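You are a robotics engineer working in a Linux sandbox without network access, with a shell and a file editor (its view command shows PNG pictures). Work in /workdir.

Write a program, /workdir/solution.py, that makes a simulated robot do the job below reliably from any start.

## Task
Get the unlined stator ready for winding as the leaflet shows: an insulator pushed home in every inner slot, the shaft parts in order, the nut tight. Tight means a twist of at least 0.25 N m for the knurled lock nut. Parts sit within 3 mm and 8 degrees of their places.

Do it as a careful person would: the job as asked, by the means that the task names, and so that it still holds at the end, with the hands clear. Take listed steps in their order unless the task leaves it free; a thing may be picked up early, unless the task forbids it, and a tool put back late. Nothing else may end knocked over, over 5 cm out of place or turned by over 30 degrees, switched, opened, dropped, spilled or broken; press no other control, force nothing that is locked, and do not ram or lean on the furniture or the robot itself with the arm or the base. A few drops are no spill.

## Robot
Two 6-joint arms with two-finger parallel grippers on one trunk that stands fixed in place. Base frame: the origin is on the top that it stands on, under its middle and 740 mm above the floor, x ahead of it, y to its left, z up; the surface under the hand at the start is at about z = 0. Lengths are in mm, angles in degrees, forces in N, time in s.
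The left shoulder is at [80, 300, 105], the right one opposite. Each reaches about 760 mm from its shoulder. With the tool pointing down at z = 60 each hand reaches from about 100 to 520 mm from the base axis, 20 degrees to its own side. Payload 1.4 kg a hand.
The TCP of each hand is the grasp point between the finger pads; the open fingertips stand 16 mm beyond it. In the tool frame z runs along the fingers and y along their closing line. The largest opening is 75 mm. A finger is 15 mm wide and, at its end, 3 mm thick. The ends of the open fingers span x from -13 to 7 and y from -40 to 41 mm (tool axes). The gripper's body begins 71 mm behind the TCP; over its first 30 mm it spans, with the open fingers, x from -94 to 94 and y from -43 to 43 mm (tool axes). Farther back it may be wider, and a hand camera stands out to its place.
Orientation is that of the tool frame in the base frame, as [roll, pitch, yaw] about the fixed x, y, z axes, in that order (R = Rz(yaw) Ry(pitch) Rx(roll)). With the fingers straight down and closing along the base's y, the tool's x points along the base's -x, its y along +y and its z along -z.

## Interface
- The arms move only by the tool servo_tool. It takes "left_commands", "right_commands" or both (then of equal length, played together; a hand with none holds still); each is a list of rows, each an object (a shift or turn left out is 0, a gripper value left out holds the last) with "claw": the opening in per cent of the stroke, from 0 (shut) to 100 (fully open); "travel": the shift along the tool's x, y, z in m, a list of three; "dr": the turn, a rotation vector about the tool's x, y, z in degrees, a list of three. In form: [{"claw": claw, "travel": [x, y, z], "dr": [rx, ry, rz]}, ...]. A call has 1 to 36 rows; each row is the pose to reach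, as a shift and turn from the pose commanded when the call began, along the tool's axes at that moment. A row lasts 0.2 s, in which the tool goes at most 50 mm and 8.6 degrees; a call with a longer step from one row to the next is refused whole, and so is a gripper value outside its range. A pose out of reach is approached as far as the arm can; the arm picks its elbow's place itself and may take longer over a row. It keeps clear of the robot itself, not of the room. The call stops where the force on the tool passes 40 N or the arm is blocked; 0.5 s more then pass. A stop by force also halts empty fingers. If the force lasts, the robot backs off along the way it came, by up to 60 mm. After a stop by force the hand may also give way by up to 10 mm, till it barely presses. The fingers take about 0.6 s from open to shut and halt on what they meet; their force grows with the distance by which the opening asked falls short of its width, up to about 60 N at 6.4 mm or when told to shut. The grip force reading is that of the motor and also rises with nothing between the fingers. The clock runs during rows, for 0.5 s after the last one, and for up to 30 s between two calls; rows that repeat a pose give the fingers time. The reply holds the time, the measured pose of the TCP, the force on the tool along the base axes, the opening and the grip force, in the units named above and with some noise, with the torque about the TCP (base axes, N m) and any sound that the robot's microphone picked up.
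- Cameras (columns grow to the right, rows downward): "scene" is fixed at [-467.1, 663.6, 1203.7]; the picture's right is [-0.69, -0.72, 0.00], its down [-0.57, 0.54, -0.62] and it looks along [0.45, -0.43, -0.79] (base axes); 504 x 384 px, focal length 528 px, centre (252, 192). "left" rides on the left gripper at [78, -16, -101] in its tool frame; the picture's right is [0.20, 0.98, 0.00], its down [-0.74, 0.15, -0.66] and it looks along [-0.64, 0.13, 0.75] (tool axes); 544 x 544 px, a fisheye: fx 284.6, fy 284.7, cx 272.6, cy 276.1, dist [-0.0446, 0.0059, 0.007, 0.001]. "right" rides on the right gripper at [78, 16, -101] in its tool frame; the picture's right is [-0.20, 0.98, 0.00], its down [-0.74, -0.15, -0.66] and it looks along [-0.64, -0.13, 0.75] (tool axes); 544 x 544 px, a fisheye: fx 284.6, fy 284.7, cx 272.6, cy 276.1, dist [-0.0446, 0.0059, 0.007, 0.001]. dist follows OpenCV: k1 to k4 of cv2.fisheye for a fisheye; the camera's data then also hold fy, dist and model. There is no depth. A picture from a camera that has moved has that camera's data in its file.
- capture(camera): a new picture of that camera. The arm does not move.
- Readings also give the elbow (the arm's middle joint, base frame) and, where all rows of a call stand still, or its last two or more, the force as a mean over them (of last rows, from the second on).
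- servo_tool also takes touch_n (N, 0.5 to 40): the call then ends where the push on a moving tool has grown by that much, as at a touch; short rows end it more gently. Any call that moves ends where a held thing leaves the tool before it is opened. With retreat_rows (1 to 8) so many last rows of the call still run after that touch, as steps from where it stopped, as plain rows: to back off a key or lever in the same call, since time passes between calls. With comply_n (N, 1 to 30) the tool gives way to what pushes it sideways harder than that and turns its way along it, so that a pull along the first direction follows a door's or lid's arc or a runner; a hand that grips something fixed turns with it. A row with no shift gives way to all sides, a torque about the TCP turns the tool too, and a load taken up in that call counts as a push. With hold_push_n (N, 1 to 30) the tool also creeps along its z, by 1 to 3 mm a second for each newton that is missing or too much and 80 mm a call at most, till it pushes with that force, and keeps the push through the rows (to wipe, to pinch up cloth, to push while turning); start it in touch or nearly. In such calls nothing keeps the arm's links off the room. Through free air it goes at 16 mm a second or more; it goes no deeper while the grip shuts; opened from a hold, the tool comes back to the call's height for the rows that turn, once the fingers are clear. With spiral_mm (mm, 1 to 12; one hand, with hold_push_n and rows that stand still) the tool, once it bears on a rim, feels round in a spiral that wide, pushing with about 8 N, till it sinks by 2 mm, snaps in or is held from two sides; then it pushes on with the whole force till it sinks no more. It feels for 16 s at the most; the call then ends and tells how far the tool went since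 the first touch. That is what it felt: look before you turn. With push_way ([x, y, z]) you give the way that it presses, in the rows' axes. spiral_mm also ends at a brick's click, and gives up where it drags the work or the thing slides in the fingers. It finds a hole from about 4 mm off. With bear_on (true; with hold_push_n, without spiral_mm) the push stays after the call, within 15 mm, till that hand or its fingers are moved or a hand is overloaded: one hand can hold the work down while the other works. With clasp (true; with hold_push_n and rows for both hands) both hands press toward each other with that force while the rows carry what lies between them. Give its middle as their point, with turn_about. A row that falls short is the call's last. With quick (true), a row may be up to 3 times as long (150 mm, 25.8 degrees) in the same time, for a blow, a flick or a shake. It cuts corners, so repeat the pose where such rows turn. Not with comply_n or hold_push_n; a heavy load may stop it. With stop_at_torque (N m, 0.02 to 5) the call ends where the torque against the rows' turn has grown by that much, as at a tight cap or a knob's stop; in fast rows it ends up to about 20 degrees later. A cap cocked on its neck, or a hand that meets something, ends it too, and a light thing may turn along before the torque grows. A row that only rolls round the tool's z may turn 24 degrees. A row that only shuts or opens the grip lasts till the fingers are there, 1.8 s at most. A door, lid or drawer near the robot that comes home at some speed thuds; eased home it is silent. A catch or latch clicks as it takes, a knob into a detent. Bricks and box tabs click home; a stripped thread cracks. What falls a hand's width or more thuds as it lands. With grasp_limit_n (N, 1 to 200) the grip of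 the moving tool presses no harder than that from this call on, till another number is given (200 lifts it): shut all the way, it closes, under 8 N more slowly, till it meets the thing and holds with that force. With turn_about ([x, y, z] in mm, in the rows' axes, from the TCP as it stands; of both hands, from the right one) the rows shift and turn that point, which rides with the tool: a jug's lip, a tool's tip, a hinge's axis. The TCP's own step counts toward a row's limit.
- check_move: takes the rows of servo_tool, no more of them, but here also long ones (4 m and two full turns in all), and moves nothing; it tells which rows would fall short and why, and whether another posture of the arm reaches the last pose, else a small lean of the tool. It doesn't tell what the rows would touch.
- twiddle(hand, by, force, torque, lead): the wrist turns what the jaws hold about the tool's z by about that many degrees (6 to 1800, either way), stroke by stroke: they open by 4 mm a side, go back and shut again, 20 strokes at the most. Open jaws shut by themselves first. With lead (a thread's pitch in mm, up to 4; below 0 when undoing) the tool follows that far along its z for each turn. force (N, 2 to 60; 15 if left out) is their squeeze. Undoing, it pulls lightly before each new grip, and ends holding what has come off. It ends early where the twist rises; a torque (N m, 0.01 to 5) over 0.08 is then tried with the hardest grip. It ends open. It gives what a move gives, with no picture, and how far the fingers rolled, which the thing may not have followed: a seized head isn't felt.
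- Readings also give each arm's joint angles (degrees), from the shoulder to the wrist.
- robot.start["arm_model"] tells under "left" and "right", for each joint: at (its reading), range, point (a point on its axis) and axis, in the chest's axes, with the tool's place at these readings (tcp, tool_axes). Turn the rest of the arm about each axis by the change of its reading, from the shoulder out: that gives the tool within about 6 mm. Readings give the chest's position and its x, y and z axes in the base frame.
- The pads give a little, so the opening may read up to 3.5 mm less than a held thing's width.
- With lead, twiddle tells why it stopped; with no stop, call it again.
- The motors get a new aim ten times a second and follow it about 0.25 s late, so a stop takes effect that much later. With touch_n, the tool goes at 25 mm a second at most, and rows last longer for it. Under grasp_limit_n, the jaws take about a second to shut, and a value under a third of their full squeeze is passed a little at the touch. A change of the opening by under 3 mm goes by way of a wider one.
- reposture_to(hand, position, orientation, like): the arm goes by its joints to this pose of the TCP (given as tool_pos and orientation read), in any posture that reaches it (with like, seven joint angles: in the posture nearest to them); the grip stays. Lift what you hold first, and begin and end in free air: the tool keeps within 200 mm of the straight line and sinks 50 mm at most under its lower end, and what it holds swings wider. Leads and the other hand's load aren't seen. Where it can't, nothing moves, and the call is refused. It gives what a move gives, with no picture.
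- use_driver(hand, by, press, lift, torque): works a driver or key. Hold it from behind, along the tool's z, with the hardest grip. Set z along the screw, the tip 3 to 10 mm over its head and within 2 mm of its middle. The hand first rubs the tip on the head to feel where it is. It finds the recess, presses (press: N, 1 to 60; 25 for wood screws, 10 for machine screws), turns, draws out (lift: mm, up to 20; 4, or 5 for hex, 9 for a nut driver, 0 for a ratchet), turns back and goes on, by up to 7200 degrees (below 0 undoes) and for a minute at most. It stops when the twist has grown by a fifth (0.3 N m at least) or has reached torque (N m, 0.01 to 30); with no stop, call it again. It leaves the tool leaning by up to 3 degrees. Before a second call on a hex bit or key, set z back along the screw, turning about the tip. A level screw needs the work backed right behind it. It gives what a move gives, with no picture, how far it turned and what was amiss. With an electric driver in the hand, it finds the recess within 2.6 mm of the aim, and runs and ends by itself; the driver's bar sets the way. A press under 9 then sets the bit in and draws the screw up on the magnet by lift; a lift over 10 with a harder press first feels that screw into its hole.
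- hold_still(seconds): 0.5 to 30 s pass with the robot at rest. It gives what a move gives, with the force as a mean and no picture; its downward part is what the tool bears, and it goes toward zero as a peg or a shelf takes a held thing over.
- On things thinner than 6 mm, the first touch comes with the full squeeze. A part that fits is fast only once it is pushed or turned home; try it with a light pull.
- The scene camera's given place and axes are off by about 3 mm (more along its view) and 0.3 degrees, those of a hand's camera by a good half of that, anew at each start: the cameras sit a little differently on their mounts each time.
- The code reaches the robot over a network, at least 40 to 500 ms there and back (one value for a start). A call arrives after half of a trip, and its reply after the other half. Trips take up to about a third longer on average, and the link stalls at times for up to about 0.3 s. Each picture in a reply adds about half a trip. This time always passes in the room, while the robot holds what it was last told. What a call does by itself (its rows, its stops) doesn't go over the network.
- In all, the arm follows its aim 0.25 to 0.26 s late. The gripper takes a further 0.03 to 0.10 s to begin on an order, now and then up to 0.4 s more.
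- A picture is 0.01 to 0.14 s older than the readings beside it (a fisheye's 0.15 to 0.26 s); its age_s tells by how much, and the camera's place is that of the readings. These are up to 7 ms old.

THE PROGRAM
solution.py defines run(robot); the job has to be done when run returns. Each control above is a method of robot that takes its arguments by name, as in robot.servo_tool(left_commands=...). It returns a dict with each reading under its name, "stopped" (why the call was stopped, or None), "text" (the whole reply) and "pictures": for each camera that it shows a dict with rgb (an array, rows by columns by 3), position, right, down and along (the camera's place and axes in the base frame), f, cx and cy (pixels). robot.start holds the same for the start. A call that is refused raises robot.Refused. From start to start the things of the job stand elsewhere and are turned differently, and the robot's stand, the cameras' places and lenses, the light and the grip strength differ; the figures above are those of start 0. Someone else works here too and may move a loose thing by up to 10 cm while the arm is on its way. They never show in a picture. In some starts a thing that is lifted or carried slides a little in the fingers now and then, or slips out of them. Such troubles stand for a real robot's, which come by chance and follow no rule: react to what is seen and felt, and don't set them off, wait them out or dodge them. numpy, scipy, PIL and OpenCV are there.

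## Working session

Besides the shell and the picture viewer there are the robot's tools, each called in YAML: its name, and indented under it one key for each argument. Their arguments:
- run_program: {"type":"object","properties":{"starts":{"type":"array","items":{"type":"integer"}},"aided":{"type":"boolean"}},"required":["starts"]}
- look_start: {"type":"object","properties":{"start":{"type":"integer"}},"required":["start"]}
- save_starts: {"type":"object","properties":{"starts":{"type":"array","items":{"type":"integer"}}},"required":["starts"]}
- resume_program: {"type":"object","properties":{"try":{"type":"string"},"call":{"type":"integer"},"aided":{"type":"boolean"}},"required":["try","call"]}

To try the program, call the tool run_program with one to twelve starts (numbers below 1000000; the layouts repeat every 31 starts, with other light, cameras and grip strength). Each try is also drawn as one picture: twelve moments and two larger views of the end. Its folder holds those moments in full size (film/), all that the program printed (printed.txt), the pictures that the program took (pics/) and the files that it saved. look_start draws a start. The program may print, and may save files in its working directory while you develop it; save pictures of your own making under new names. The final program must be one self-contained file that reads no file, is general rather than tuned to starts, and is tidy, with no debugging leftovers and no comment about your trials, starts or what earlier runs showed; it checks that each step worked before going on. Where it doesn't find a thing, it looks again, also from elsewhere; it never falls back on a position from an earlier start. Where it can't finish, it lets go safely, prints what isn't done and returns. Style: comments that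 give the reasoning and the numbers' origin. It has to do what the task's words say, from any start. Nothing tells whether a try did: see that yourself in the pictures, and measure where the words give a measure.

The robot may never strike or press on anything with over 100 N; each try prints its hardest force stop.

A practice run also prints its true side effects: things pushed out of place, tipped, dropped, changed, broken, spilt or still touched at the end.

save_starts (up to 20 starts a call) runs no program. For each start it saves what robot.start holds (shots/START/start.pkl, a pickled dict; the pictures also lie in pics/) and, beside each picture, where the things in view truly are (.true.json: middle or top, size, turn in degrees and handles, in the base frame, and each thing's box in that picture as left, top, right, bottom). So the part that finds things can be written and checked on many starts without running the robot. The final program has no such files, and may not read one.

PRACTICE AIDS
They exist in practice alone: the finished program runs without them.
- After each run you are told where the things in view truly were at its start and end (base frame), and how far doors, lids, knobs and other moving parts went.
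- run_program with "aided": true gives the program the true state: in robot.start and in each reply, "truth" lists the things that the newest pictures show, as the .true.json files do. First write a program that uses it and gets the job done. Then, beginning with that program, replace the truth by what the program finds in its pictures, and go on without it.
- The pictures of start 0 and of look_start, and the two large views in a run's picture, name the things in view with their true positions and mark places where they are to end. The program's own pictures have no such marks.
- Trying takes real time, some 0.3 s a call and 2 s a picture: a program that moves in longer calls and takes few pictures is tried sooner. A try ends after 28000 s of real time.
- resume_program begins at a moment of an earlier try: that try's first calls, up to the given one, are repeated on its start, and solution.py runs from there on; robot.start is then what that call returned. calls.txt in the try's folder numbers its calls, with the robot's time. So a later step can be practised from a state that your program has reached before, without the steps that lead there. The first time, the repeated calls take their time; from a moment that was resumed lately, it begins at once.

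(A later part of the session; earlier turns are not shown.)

```bash
cd /workdir && wc -l src/*.py && cat src/h_plan.py
```

```text
   161 src/a_geometry.py
   122 src/b_shapes.py
   169 src/c_vision.py
   170 src/d_parts.py
   232 src/e_arm.py
    46 src/f_calibrate.py
   328 src/g_scene.py
   413 src/h_plan.py
   637 src/i_job.py
  2278 total
# ---------------------------------------------------------------- planning

FINGERTIP = block((-5.5, 6), (0,), (16,))
# What the robot keeps a hand away from on its own arm, as fitted to check_move's answers: the foot
# and the shoulder's drum, which turn with the first joint, and the upper arm.
HOUSING = np.concatenate([polar(49.0, np.arange(-90, 91, 12.0)) - z * UP for z in (45, 57, 69)]
                         + [polar(r, np.arange(-90, 121, 15.0))[:, [0, 2, 1]] + [20, y, 0]
                            for r, y in ((43, -21), (43, -7), (43, 7), (43, 21), (28, -21), (28, 21))])
UPPER_ARM = np.r_[block((25,), (-30, -15, 0, 15, 30), range(8, 270, 12)), block((10, -5), (-30, 30), range(8, 270, 12))]
PARKED_ARM = np.r_[column(62, -100, 45, 10), column(90, 45, 300, 12)]
LEVERS = np.radians([290.0, 290, 290, 166, 166, 100])     # mm that the hand goes for a degree of each joint
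TILT, SLIDE = 11.0, 6.0                         # how a part is tilted and set off as it feels for its hole
INSERT_DEPTH = 9.0                              # deeper, the fingertips would be among the other cuffs
HOVER = 35.0                                    # from here the camera sees a held part over the shaft's top
PUSH_OPENING = 8.0                              # so far apart, the fingertips can't slide into a cuff
ASLANT = 5.0                                    # the cost of a grasp in which the part may turn
NUT_GRIP_LEVEL = 155.5                          # fingertips here hold the nut over all of its way down


def turned(pose, yaw):
    return pose * Pose([0, 0, 0], rot_z(yaw))


def clearance(arm, angles, opening, cloud, load=None):
    """The least gap in mm between the hand, with its load, and these points, its own arm or the bench.

    The fingertips themselves may come down to the bench.
    """
    tool, body = arm.place(angles), hand(arm.side, round(opening))
    q = angles - arm.model.errors[OFFSET]
    as_read, joints, _ = chain(arm.side, q)
    gap = min([(abs(q - barred) * LEVERS).max() - 15 for barred in arm.barred], default=99.0)

    def near(points):
        return points[(abs(points - [5, 0, -75]) < [135, 95, 155]).all(1)]

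    if norm((tool.p - shoulder(arm.side))[:2]) < 280:
        # The robot goes by its readings, and its margin leaves about 6 mm for their errors.
        own = Pose(shoulder(arm.side), rot_z(-arm.side * q[0])).out(np.r_[HOUSING, UPPER_ARM @ rot_y(q[1]).T + [20, 0, 0]])
        gap = min(gap, body.gap(near(as_read.into(own))) - 2, body.gap(near(tool.into(own))) + 6)
    if norm((tool.p - shoulder(-arm.side))[:2]) < 350:
        cloud = np.r_[cloud, PARKED_ARM + shoulder(-arm.side)]
    # The forearm, about 64 mm wide, has to pass the mast and the other arm.
    reach = max((joints[3:5] - joints[0])[:, :2], key=norm)
    for post, radius in ((-joints[0, :2], 24), ((shoulder(-arm.side) - joints[0])[:2], 90)):
        gap = min(gap, norm(post - np.clip(post @ reach / (reach @ reach), 0, 1) * reach) - radius - 32)
    points = near(tool.into(cloud))
    bench = tool.out(body.corners[body.corners[:, 2] < 10])[:, 2].min()
    return min(gap, body.gap(points), bench, 99.0 if load is None else load.gap(points))


def raised(arm, tool, height=0.0):
    """Joint angles that put the tool this much higher, pitched outward as far as the reach asks."""
    out = heading(tool.p - shoulder(arm.side))
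    for pitch in range(0, 60, 3):
        for pulled_in in (0, 1.5 * pitch):
            R = rot_z(out) @ rot_y(-pitch) @ rot_z(-out) @ tool.R
            angles = arm.solve(Pose(tool.p + height * UP - polar(pulled_in, out), R))
            if arm.room(angles) > 1:
                return angles
    return None


def overlook(arm, above, opening, cloud):
    """Joint angles near this pose from which the camera looks down on the part, as steeply as there is room."""
    lean = math.degrees(math.asin(-above.R[2, 0]))
    for back in np.arange(lean - 10, 0, -8):
        angles = raised(arm, above * Pose(PINCH, rot_y(back)) * Pose(-PINCH))
        if angles is not None and clearance(arm, angles, opening, cloud) > 12:
            return angles
    return raised(arm, above)


def route(arm, goal, cloud, load=None):
    """Corners of a way to these joint angles that keeps well clear of all, or None.

    The hand goes up from where it is, across, and down; the lowest such way with room is taken.
    """
    start, opening = arm.angles, max(arm.opening, arm.claw)
    lowest = FINGERTIP if load is None else load.corners

    def gap(angles):
        return min(clearance(arm, angles, opening, cloud, load), arm.place(angles).out(lowest)[:, 2].min())

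    def shortfall(corners, need):
        return max([need - gap(q) for a, b in zip(corners, corners[1:]) for q in arm.between(a, b, 14, 5)] + [0])

    def climb(angles, level, need):
        """The way up to that level and what it lacks in room; it slants only if straight up is tight."""
        tool, ways = arm.place(angles), []
        count = math.ceil((level - tool.p[2]) / 50)
        for slant in [0 * UP, *polar(30.0, heading(tool.p - shoulder(arm.side)) + np.array([0, 60, 300, 120, 240, 180]))]:
            steps = [raised(arm, tool.moved((i + 0.5) * slant), (level - tool.p[2]) * (i + 1) / count) for i in range(count)]
            steps = [angles] + [step for step in steps if step is not None]
            ways.append((shortfall(steps, need), steps))
            if ways[-1][0] <= 0:
                break
        return min(ways, key=lambda way: way[0])

    best = 9.0, None
    ends = [min(12.0, gap(angles) - 1) for angles in (start, goal)]
    for level in (0, 110, 150, 205, 245) if ends[1] > -4 else ():
        (lack_up, up), (lack_down, down) = climb(start, level, ends[0]), climb(goal, level, ends[1])
        tight, down = max(lack_up, lack_down), down[::-1]
        middle = (up[-1] + down[0]) / 2
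        for across in ([], [np.r_[middle[0], PARK[1:4], middle[4:]]]):
            # The arm trails its command and cuts corners by up to 15 mm.
            short = max(2 * tight, shortfall([up[-1]] + across + [down[0]], 20.0 if level else max(12.0, min(ends))) / 2)
            if short < best[0]:
                best = short, up[1:] + across + down
            if short <= 0:
                return best[1]
    return best[1]


class Grasp:
    """A way to hold a part: the tool's pose in the part's frame, with what the jaws then span."""

    def __init__(self, shape, rest, yaw, lean, point, cost, fits=False, tip_height=None):
        """For the part resting with these axes, pinch this point of it with the hand turned by yaw and
        leaning to its camera's side. Only a grasp that fits leaves the part free to go to its place."""
        R, point = rot_z(yaw) @ rot_y(-lean) @ DOWN, rest @ point
        if tip_height is not None:
            point[2] = (shape.corners @ rest[2]).min() + tip_height - ((FINGERTIP - PINCH) @ R[2]).min()
        across = shape.corners @ rest.T @ R[:, 1]
        point += R[:, 1] * ((across.max() + across.min()) / 2 - point @ R[:, 1])
        self.tool = Pose([0, 0, 0], rest.T) * Pose(point - R @ PINCH, R)
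        self.width, self.cost, self.fits = np.ptp(across), cost, fits
        self.opening = min(75.0, self.width + 14)


@functools.cache
def grasps(shape):
    level, found = np.eye(3), []
    if shape is INSULATOR:
        # Best by the wide end of the cuff, with the camera toward the shaft. On the near side of the stator
        # the wrist can't turn so far. There the broad backs of the fingers clear the shaft at a lean of 34
        # degrees, and their thick roots, with the cuff held by its two ends, at a lean of -24 degrees.
        for yaw, twist, lean in itertools.product((0, 180), (0, 13, -13), (5, 8, 11, 0, 18, 34, -12, -24, -33)):
            found.append(Grasp(shape, level, yaw + twist, lean, [0, 0, 27.5], 0.02 * (abs(lean - 8) + abs(twist)), True))
        # Between two round ends, a cuff that isn't square to the jaws may be squeezed out.
        for yaw, twist, lean in itertools.product((90, 270), (0, 18, -18), (0, 18, 34, -12, -24, -33)):
            found.append(Grasp(shape, level, yaw + twist, lean, [-4.4, 0, 27], 0.6 + 0.02 * abs(lean) + abs(twist) / 6, lean < 0))
        # Gripped aslant, it may turn in the jaws, so that is only for getting it out of a tight spot.
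        for yaw, lean in itertools.product((45, 135, 225, 315), (0, -12, -24, -33)):
            found.append(Grasp(shape, level, yaw, lean, [-4.4, 0, 27], ASLANT))
    else:
        # The guard is held high, so that the fingertips stay above the cuffs until it is centred.
        tip_height = 5.5 if shape is GUARD else max(2.0, shape.height - 13)
        for lean in (12, 16, 20, 28, 8, 4, 0, 36, -12, -24, -33):
            found.append(Grasp(shape, level, 0, lean, [0, 0, 0], 0.02 * abs(lean - 12), True, tip_height))
    for rest in shape.rests[1:4]:
        cuff = heading(rest[:, 2]) + 180
        # Leaning by 42.5 degrees the camera just clears the bench, and so do the fingers' backs
        # once the part has been turned upright.
        for turn, end in ((0, max(shape.height - 6, shape.middle[2])), (180, 6.0))[:1 + (shape is INSULATOR)]:
            found.append(Grasp(shape, rest, cuff + turn, 42.5, [shape.middle[0], 0, end], 0.5, tip_height=1.2))
        for turn, lean in itertools.product((0, 180, 90, 270), (0, 25, -20, 38)):
            found.append(Grasp(shape, rest, cuff + turn, lean, shape.middle, 0.5 + 0.02 * abs(lean) + turn % 180 / 180, tip_height=1.5))
    return found


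def twins(shape, pose):
    """The poses in which a part looks the same as in this one."""
    if shape is INSULATOR:
        return [pose]
    ends = [Pose([0, 0, 0])] + [Pose(shape.height * UP, rot_x(180))] * int(pose.R[2, 2] < 0.9)
    return [pose * end * Pose([0, 0, 0], rot_z(k * SLOT_STEP)) for end in ends for k in range(SLOTS)]


def tilted(shape, mouth, tilt, slide, depth):
    """A part at the mouth of its slot or at the shaft's top, with its toe down and this deep, and drawn
    back by slide from what the toe is to meet. The toe is an insulator's narrow end, or a bore's edge."""
    toe, back = (-14.8, 1) if shape is INSULATOR else (-SHAFT_RADIUS, -0.5)
    R = rot_y(-tilt)
    return mouth * Pose([toe + back * slide, 0, -depth] - R @ [toe, 0, 0], R)


# The tool's pose on a resting part, and the shifts to a near and a far point of the way there and back.
Approach = collections.namedtuple("Approach", "cost tool near far")


class Step:
    """Take a thing with this arm and grasp to a slot (its number), the shaft (None) or a pose on the bench."""

    def __init__(self, thing, arm, grasp, target):
        self.thing, self.arm, self.grasp, self.target = thing, arm, grasp, target
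        self.tool, self.tries = grasp.tool, 0          # the tool in the part's frame, as last seen

    @property
    def hold(self):
        return self.arm, self.grasp

    @property
    def load(self):
        """A box round the held part, in the tool frame."""
        corners = self.thing.shape.corners
        return Solids([self.tool.into(block(*zip(corners.min(0), corners.max(0))))])


class Planner:
    """Chooses arm, grasp and slot. A hold is a pair of arm and grasp; costs are small where all has room."""

    def __init__(self, scene, arms):
        self.scene, self.arms = scene, arms
        self.tables, self.failed = {}, collections.Counter()
        self.daring = 0.0                  # mm taken off the gap asked for round a part in a tight spot

    def ease(self, arm, tools, opening, cloud, room=4.0, gap=2.5, above=None):
        """The cost of going through these tool poses, or None if the arm can't.

        above is one more, which the tool need not keep to where the reach asks it to pitch.
        """
        postures = []
        for tool in tools:
            postures.append(arm.solve(tool))
            if arm.room(postures[-1]) < room:
                return None
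        gaps, room = [], min(map(arm.room, postures))
        for angles in itertools.chain(postures, (raised(arm, tool) for tool in [above] if tool)):
            gaps.append(-99.0 if angles is None else clearance(arm, angles, opening, cloud))
            if gaps[-1] < gap:
                return None
        # Costs rise ever more steeply as the gap or a joint's room runs out. With the elbow under
        # 55 degrees the arm is nearly straight, and comes to rest less exactly.
        return np.interp(min(gaps), (-3, 3, 10), (5, 1.4, 0)) + np.interp(room, (0, 2.5, 7, 15), (3, 1.3, 0.25, 0)) \
            + 0.04 * max(0.0, 55 - postures[0][2])

    def ways_out(self, arm, shape, pose, floor):
        """The ways to lift a part, each as the shifts to two points on it: straight up, or aslant
        from under the stator's rim or the arm's shoulder. Off a rack's peg it has to start straight."""
        off, own = (pose.out(shape.middle)[:2] - centre[:2] for centre in (self.scene.stator.p, shoulder(arm.side)))
        under = floor == 0 and norm(off) < CORE_RADIUS + shape.radius + 14
        slants = [0 * UP] * (not under) + [polar(16.0, heading(away)) for away in (off, own) if norm(away) < 200]
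        return [(24 * UP + slant * (floor != RACK_TOP), 45 * UP + slant * (1 + (floor != RACK_TOP))) for slant in slants]

    def on_bench(self, hold, shape, pose, floor, cloud, room=3.0, gap=2.5):
        """The cheapest Approach for a hold to take up or put down a resting part, or None."""
        (arm, grasp), options = hold, []
        for twin in twins(shape, pose):
            tool = twin * grasp.tool
            # The jaws have to close level, on a hand that leans by 45 degrees at most.
            if abs(tool.R[2, 1]) < 0.09 and tool.R[2, 2] < -0.7 and tool.out(FINGERTIP)[:, 2].min() > floor - 1 \
                    and (least := self.ease(arm, [tool], grasp.opening, cloud, room, gap)) is not None:
                for near, far in self.ways_out(arm, shape, pose, floor):
                    cost = self.ease(arm, [tool, tool.moved(near)], grasp.opening, cloud, room, gap, tool.moved(far))
                    if cost is not None:
                        options.append(Approach(cost + grasp.cost + 0.01 * norm(far[:2]), tool, near, far))
                        if cost < least + 0.3:
                            break
        return min(options, key=lambda option: option.cost, default=None)

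    def in_slot(self, arm, tool_in_part, k):
        slot = self.scene.slot(k)
        parts = [tilted(INSULATOR, slot, *way) for way in ((TILT, 0, 3), (0, 0, INSERT_DEPTH + 2), (0, 0, 2), (TILT, SLIDE, -12))]
        return self.ease(arm, [part * tool_in_part for part in parts], 22, self.scene.fixtures(), 1.0, 1.5,
                         slot.moved(HOVER * UP) * tool_in_part)

    def push_hold(self, k, last_arm):
        """The arm, and the tool's pose in the slot's frame, with the fingertips on the wide end of a seated cuff.

        The hand stays nearly upright, as a tip that leans would wedge in the bore.
        """
        slot, cloud, options = self.scene.slot(k), self.scene.fixtures(), []
        for yaw, lean in itertools.product(range(0, 360, 15), (0, 6, 12, -6, -12, 18)):
            R = rot_z(yaw) @ rot_y(-lean) @ DOWN
            tips = FINGERTIP @ R.T
            home = Pose([-1 - tips[:, 0].mean(), -tips[:, 1].mean(), INSULATOR.height - BODY_LENGTH - tips[:, 2].min()], R)
            options += [(lean ** 2 / 180 + 0.01 * (slot * home).apart(arm.tool)[1] + 3 * (arm is not last_arm), arm, home)
                        for arm in self.arms]
        best = math.inf, None, None
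        for cost, arm, home in sorted(options, key=lambda option: option[0]):
            if cost < best[0]:
                low, high, above = ((slot * home).moved(h * UP) for h in (-2, 20, HOVER))
                ease = self.ease(arm, [low, high], PUSH_OPENING, cloud, 1.0, 2.0, above)
                if ease is not None and cost + ease < best[0]:
                    best = cost + ease, arm, home
        return best[1:]

    def on_shaft(self, arm, tool_in_part, shape, turns):
        """The cost of threading a part on the shaft, for each of these turns that works."""
        seat, cloud, costs = self.scene.seat(shape), self.scene.fixtures(), {}
        for turn in turns:
            part = seat * Pose([0, 0, 0], rot_z(turn))
            tools = [part.moved((z - seat.p[2]) * UP) * tool_in_part for z in (SHAFT_TOP + 20, SHAFT_TOP - 8, seat.p[2])]
            cost = self.ease(arm, tools, 2 * shape.radius + 4, cloud, 2.0, 2.0)
            if cost is not None:
                costs[turn] = cost
        return costs

    def stroke(self, arm, tool_in_part, level):
        """The longest run of turns about the shaft, clockwise and 6 degrees apart, that a hand on the nut
        can go through with the nut's foot at that level. A nearly straight elbow (14 degrees) is too slack."""
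        cloud, runs = self.scene.fixtures(), [[]]
        behind = heading(shoulder(arm.side) - self.scene.stator.p) - heading(self.scene.stator.R[:, 0])
        for turn in behind - np.arange(0, 360, 6.0):
            tool = turned(self.scene.stator, turn).moved(level * UP) * tool_in_part
            if self.ease(arm, [tool], 48, cloud, 4.0) is not None and arm.solve(tool)[2] > 42:
                runs[-1].append(turn)
            else:
                runs.append([])
        return max(runs, key=len)

    def nut_hold(self, last_arm):
        """The arm, the grasp and the turns that give the longest strokes on the nut."""
        options = []
        for arm, lean in itertools.product(self.arms, (8, 14, 20, 28, 36)):
            tool = Grasp(NUT, np.eye(3), 0, lean, [0, 0, 0], 0, tip_height=0.0).tool
            turns = self.stroke(arm, tool, NUT_GRIP_LEVEL)
            options.append((len(turns) - 0.15 * lean + 2 * (arm is last_arm), arm, tool, turns))
        return max(options, key=lambda option: option[0])[1:]

    def goals(self, shape):
        """For each hold that can bring such a part to a free place, the cost for each place.

        A hold that suits a place much worse than the best one does is left out, as a regrasp is safer.
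        """
        key = shape, self.scene.stator
        if key not in self.tables:
            table = {}
            for arm, grasp in itertools.product(self.arms, grasps(shape)):
                if grasp.fits and shape is INSULATOR:
                    table |= {((arm, grasp), k): self.in_slot(arm, grasp.tool, k) for k in range(SLOTS)}
                elif grasp.fits and (costs := self.on_shaft(arm, grasp.tool, shape, np.arange(SLOTS) * SLOT_STEP)):
                    # The nut needs room for its strokes, too.
                    table[(arm, grasp), None] = min(costs.values()) + (8 if shape is NUT else 1) / len(costs)
            self.tables[key] = {way: cost for way, cost in table.items() if cost is not None}
        goals = collections.defaultdict(dict)
        for place in {None, *range(SLOTS)} - self.scene.lined:
            costs = {hold: cost + self.failed[hold, k] for (hold, k), cost in self.tables[key].items() if k == place}
            least = min((cost + hold[1].cost for hold, cost in costs.items()), default=0.0)
            for hold, cost in costs.items():
                if cost + hold[1].cost < least + 2.5 + 2 * self.daring:
                    goals[hold][place] = cost
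        return goals

    def pickups(self, thing, holds):
        cloud = self.scene.obstacles(thing)
        ways = {hold: self.on_bench(hold, thing.shape, thing.pose, thing.floor, cloud, 3.0, 2.5 - self.daring) for hold in holds}
        return {hold: way.cost + 1.5 * self.failed[thing, hold] for hold, way in ways.items()
                if way is not None and self.failed[thing, hold] < 3}

    def direct(self, things, last_arm):
        """The best step that brings one of these things straight to its place, or None.

        Things and places are matched as a whole, so that few are left for which a regrasp is needed.
        """
        goals = self.goals(things[0].shape)
        places = list({k for costs in goals.values() for k in costs})
        none = 20.0
        costs, holds = np.full((len(things), len(places)), none), {}
        for i, thing in enumerate(things):
            for hold, cost in self.pickups(thing, goals).items():
                for j, k in enumerate(places):
                    if cost + goals[hold].get(k, none) < costs[i, j]:
                        costs[i, j], holds[i, j] = cost + goals[hold][k], hold
        pairs = [pair for pair in zip(*linear_sum_assignment(costs)) if pair in holds]
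        if not pairs:
            return None
        i, j = min(pairs, key=lambda pair: costs[pair] + 1.5 * (holds[pair][0] is not last_arm) + 2 * things[pair[0]].failures)
        return Step(things[i], *holds[i, j], places[j])

    def stages(self, thing):
        """Poses on free spots of the bench in which the thing can wait for another grasp."""
        shape, upness = thing.shape, thing.pose.R[2, 2]
        rests = [np.eye(3)] + ([] if upness > 0.9 else [thing.pose.R] if upness > -0.9 else shape.rests[1:3])
        return [shape.resting(rot_z(yaw) @ R, spot, 0.0) for spot in self.scene.free_spots(thing) for R in rests
                for yaw in range(0, 360 if shape is INSULATOR or R[2, 2] < 0.9 else 1, 30)]

    def relay(self, thing, holding=None):
        """The first step of the shortest chain of regrasps that ends with the thing in its place, or None.

        The rest of the chain is kept with the thing, so that the next plan can only be shorter.
        """
        goals, stages, cloud = self.goals(thing.shape), self.stages(thing) + thing.chain, self.scene.obstacles(thing)
        holds = list(itertools.product(self.arms, grasps(thing.shape)))

        @functools.cache
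        def cost_at(hold, stage):
            way = self.on_bench(hold, thing.shape, stage, 0.0, cloud, 6.0, 3.5)
            return math.inf if way is None else way.cost

        def cheapest(options):
            return min(options, key=lambda option: option[0], default=(math.inf, None))

        def possible(options):
            return {key: option for key, option in options.items() if option[0] < math.inf}

        firsts = {holding: 0.0} if holding else self.pickups(thing, holds)
        in_hand = {hold: (cost, []) for hold, cost in firsts.items()}
        for _ in range(3):
            put_down = possible({stage: cheapest((cost + cost_at(hold, stage), chain + [(hold, stage)])
                                                 for hold, (cost, chain) in in_hand.items()) for stage in stages})
            cost, chain = cheapest((cost + cost_at(hold, stage) + min(goals[hold].values()), chain)
                                   for stage, (cost, chain) in put_down.items() for hold in goals)
            if cost < math.inf:
                thing.chain = [stage for _, stage in chain[1:]]
                return Step(thing, *chain[0][0], chain[0][1])
            in_hand = possible({hold: cheapest((cost + cost_at(hold, stage), chain) for stage, (cost, chain) in put_down.items())
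                                for hold in holds})
        return None

    def next_step(self, shape, last_arm):
        """The next step for a part of this kind; the gaps asked for are cut only if there is no other."""
        things = sorted((t for t in self.scene.things if t.shape is shape), key=lambda t: (t.failures, not t.upright))
        for self.daring in (0.0, 2.5, 5.0) if things else ():
            step = self.direct(things, last_arm)
            for thing in things:
                step = step or self.relay(thing)
            if step is not None:
                return step
        return None
```

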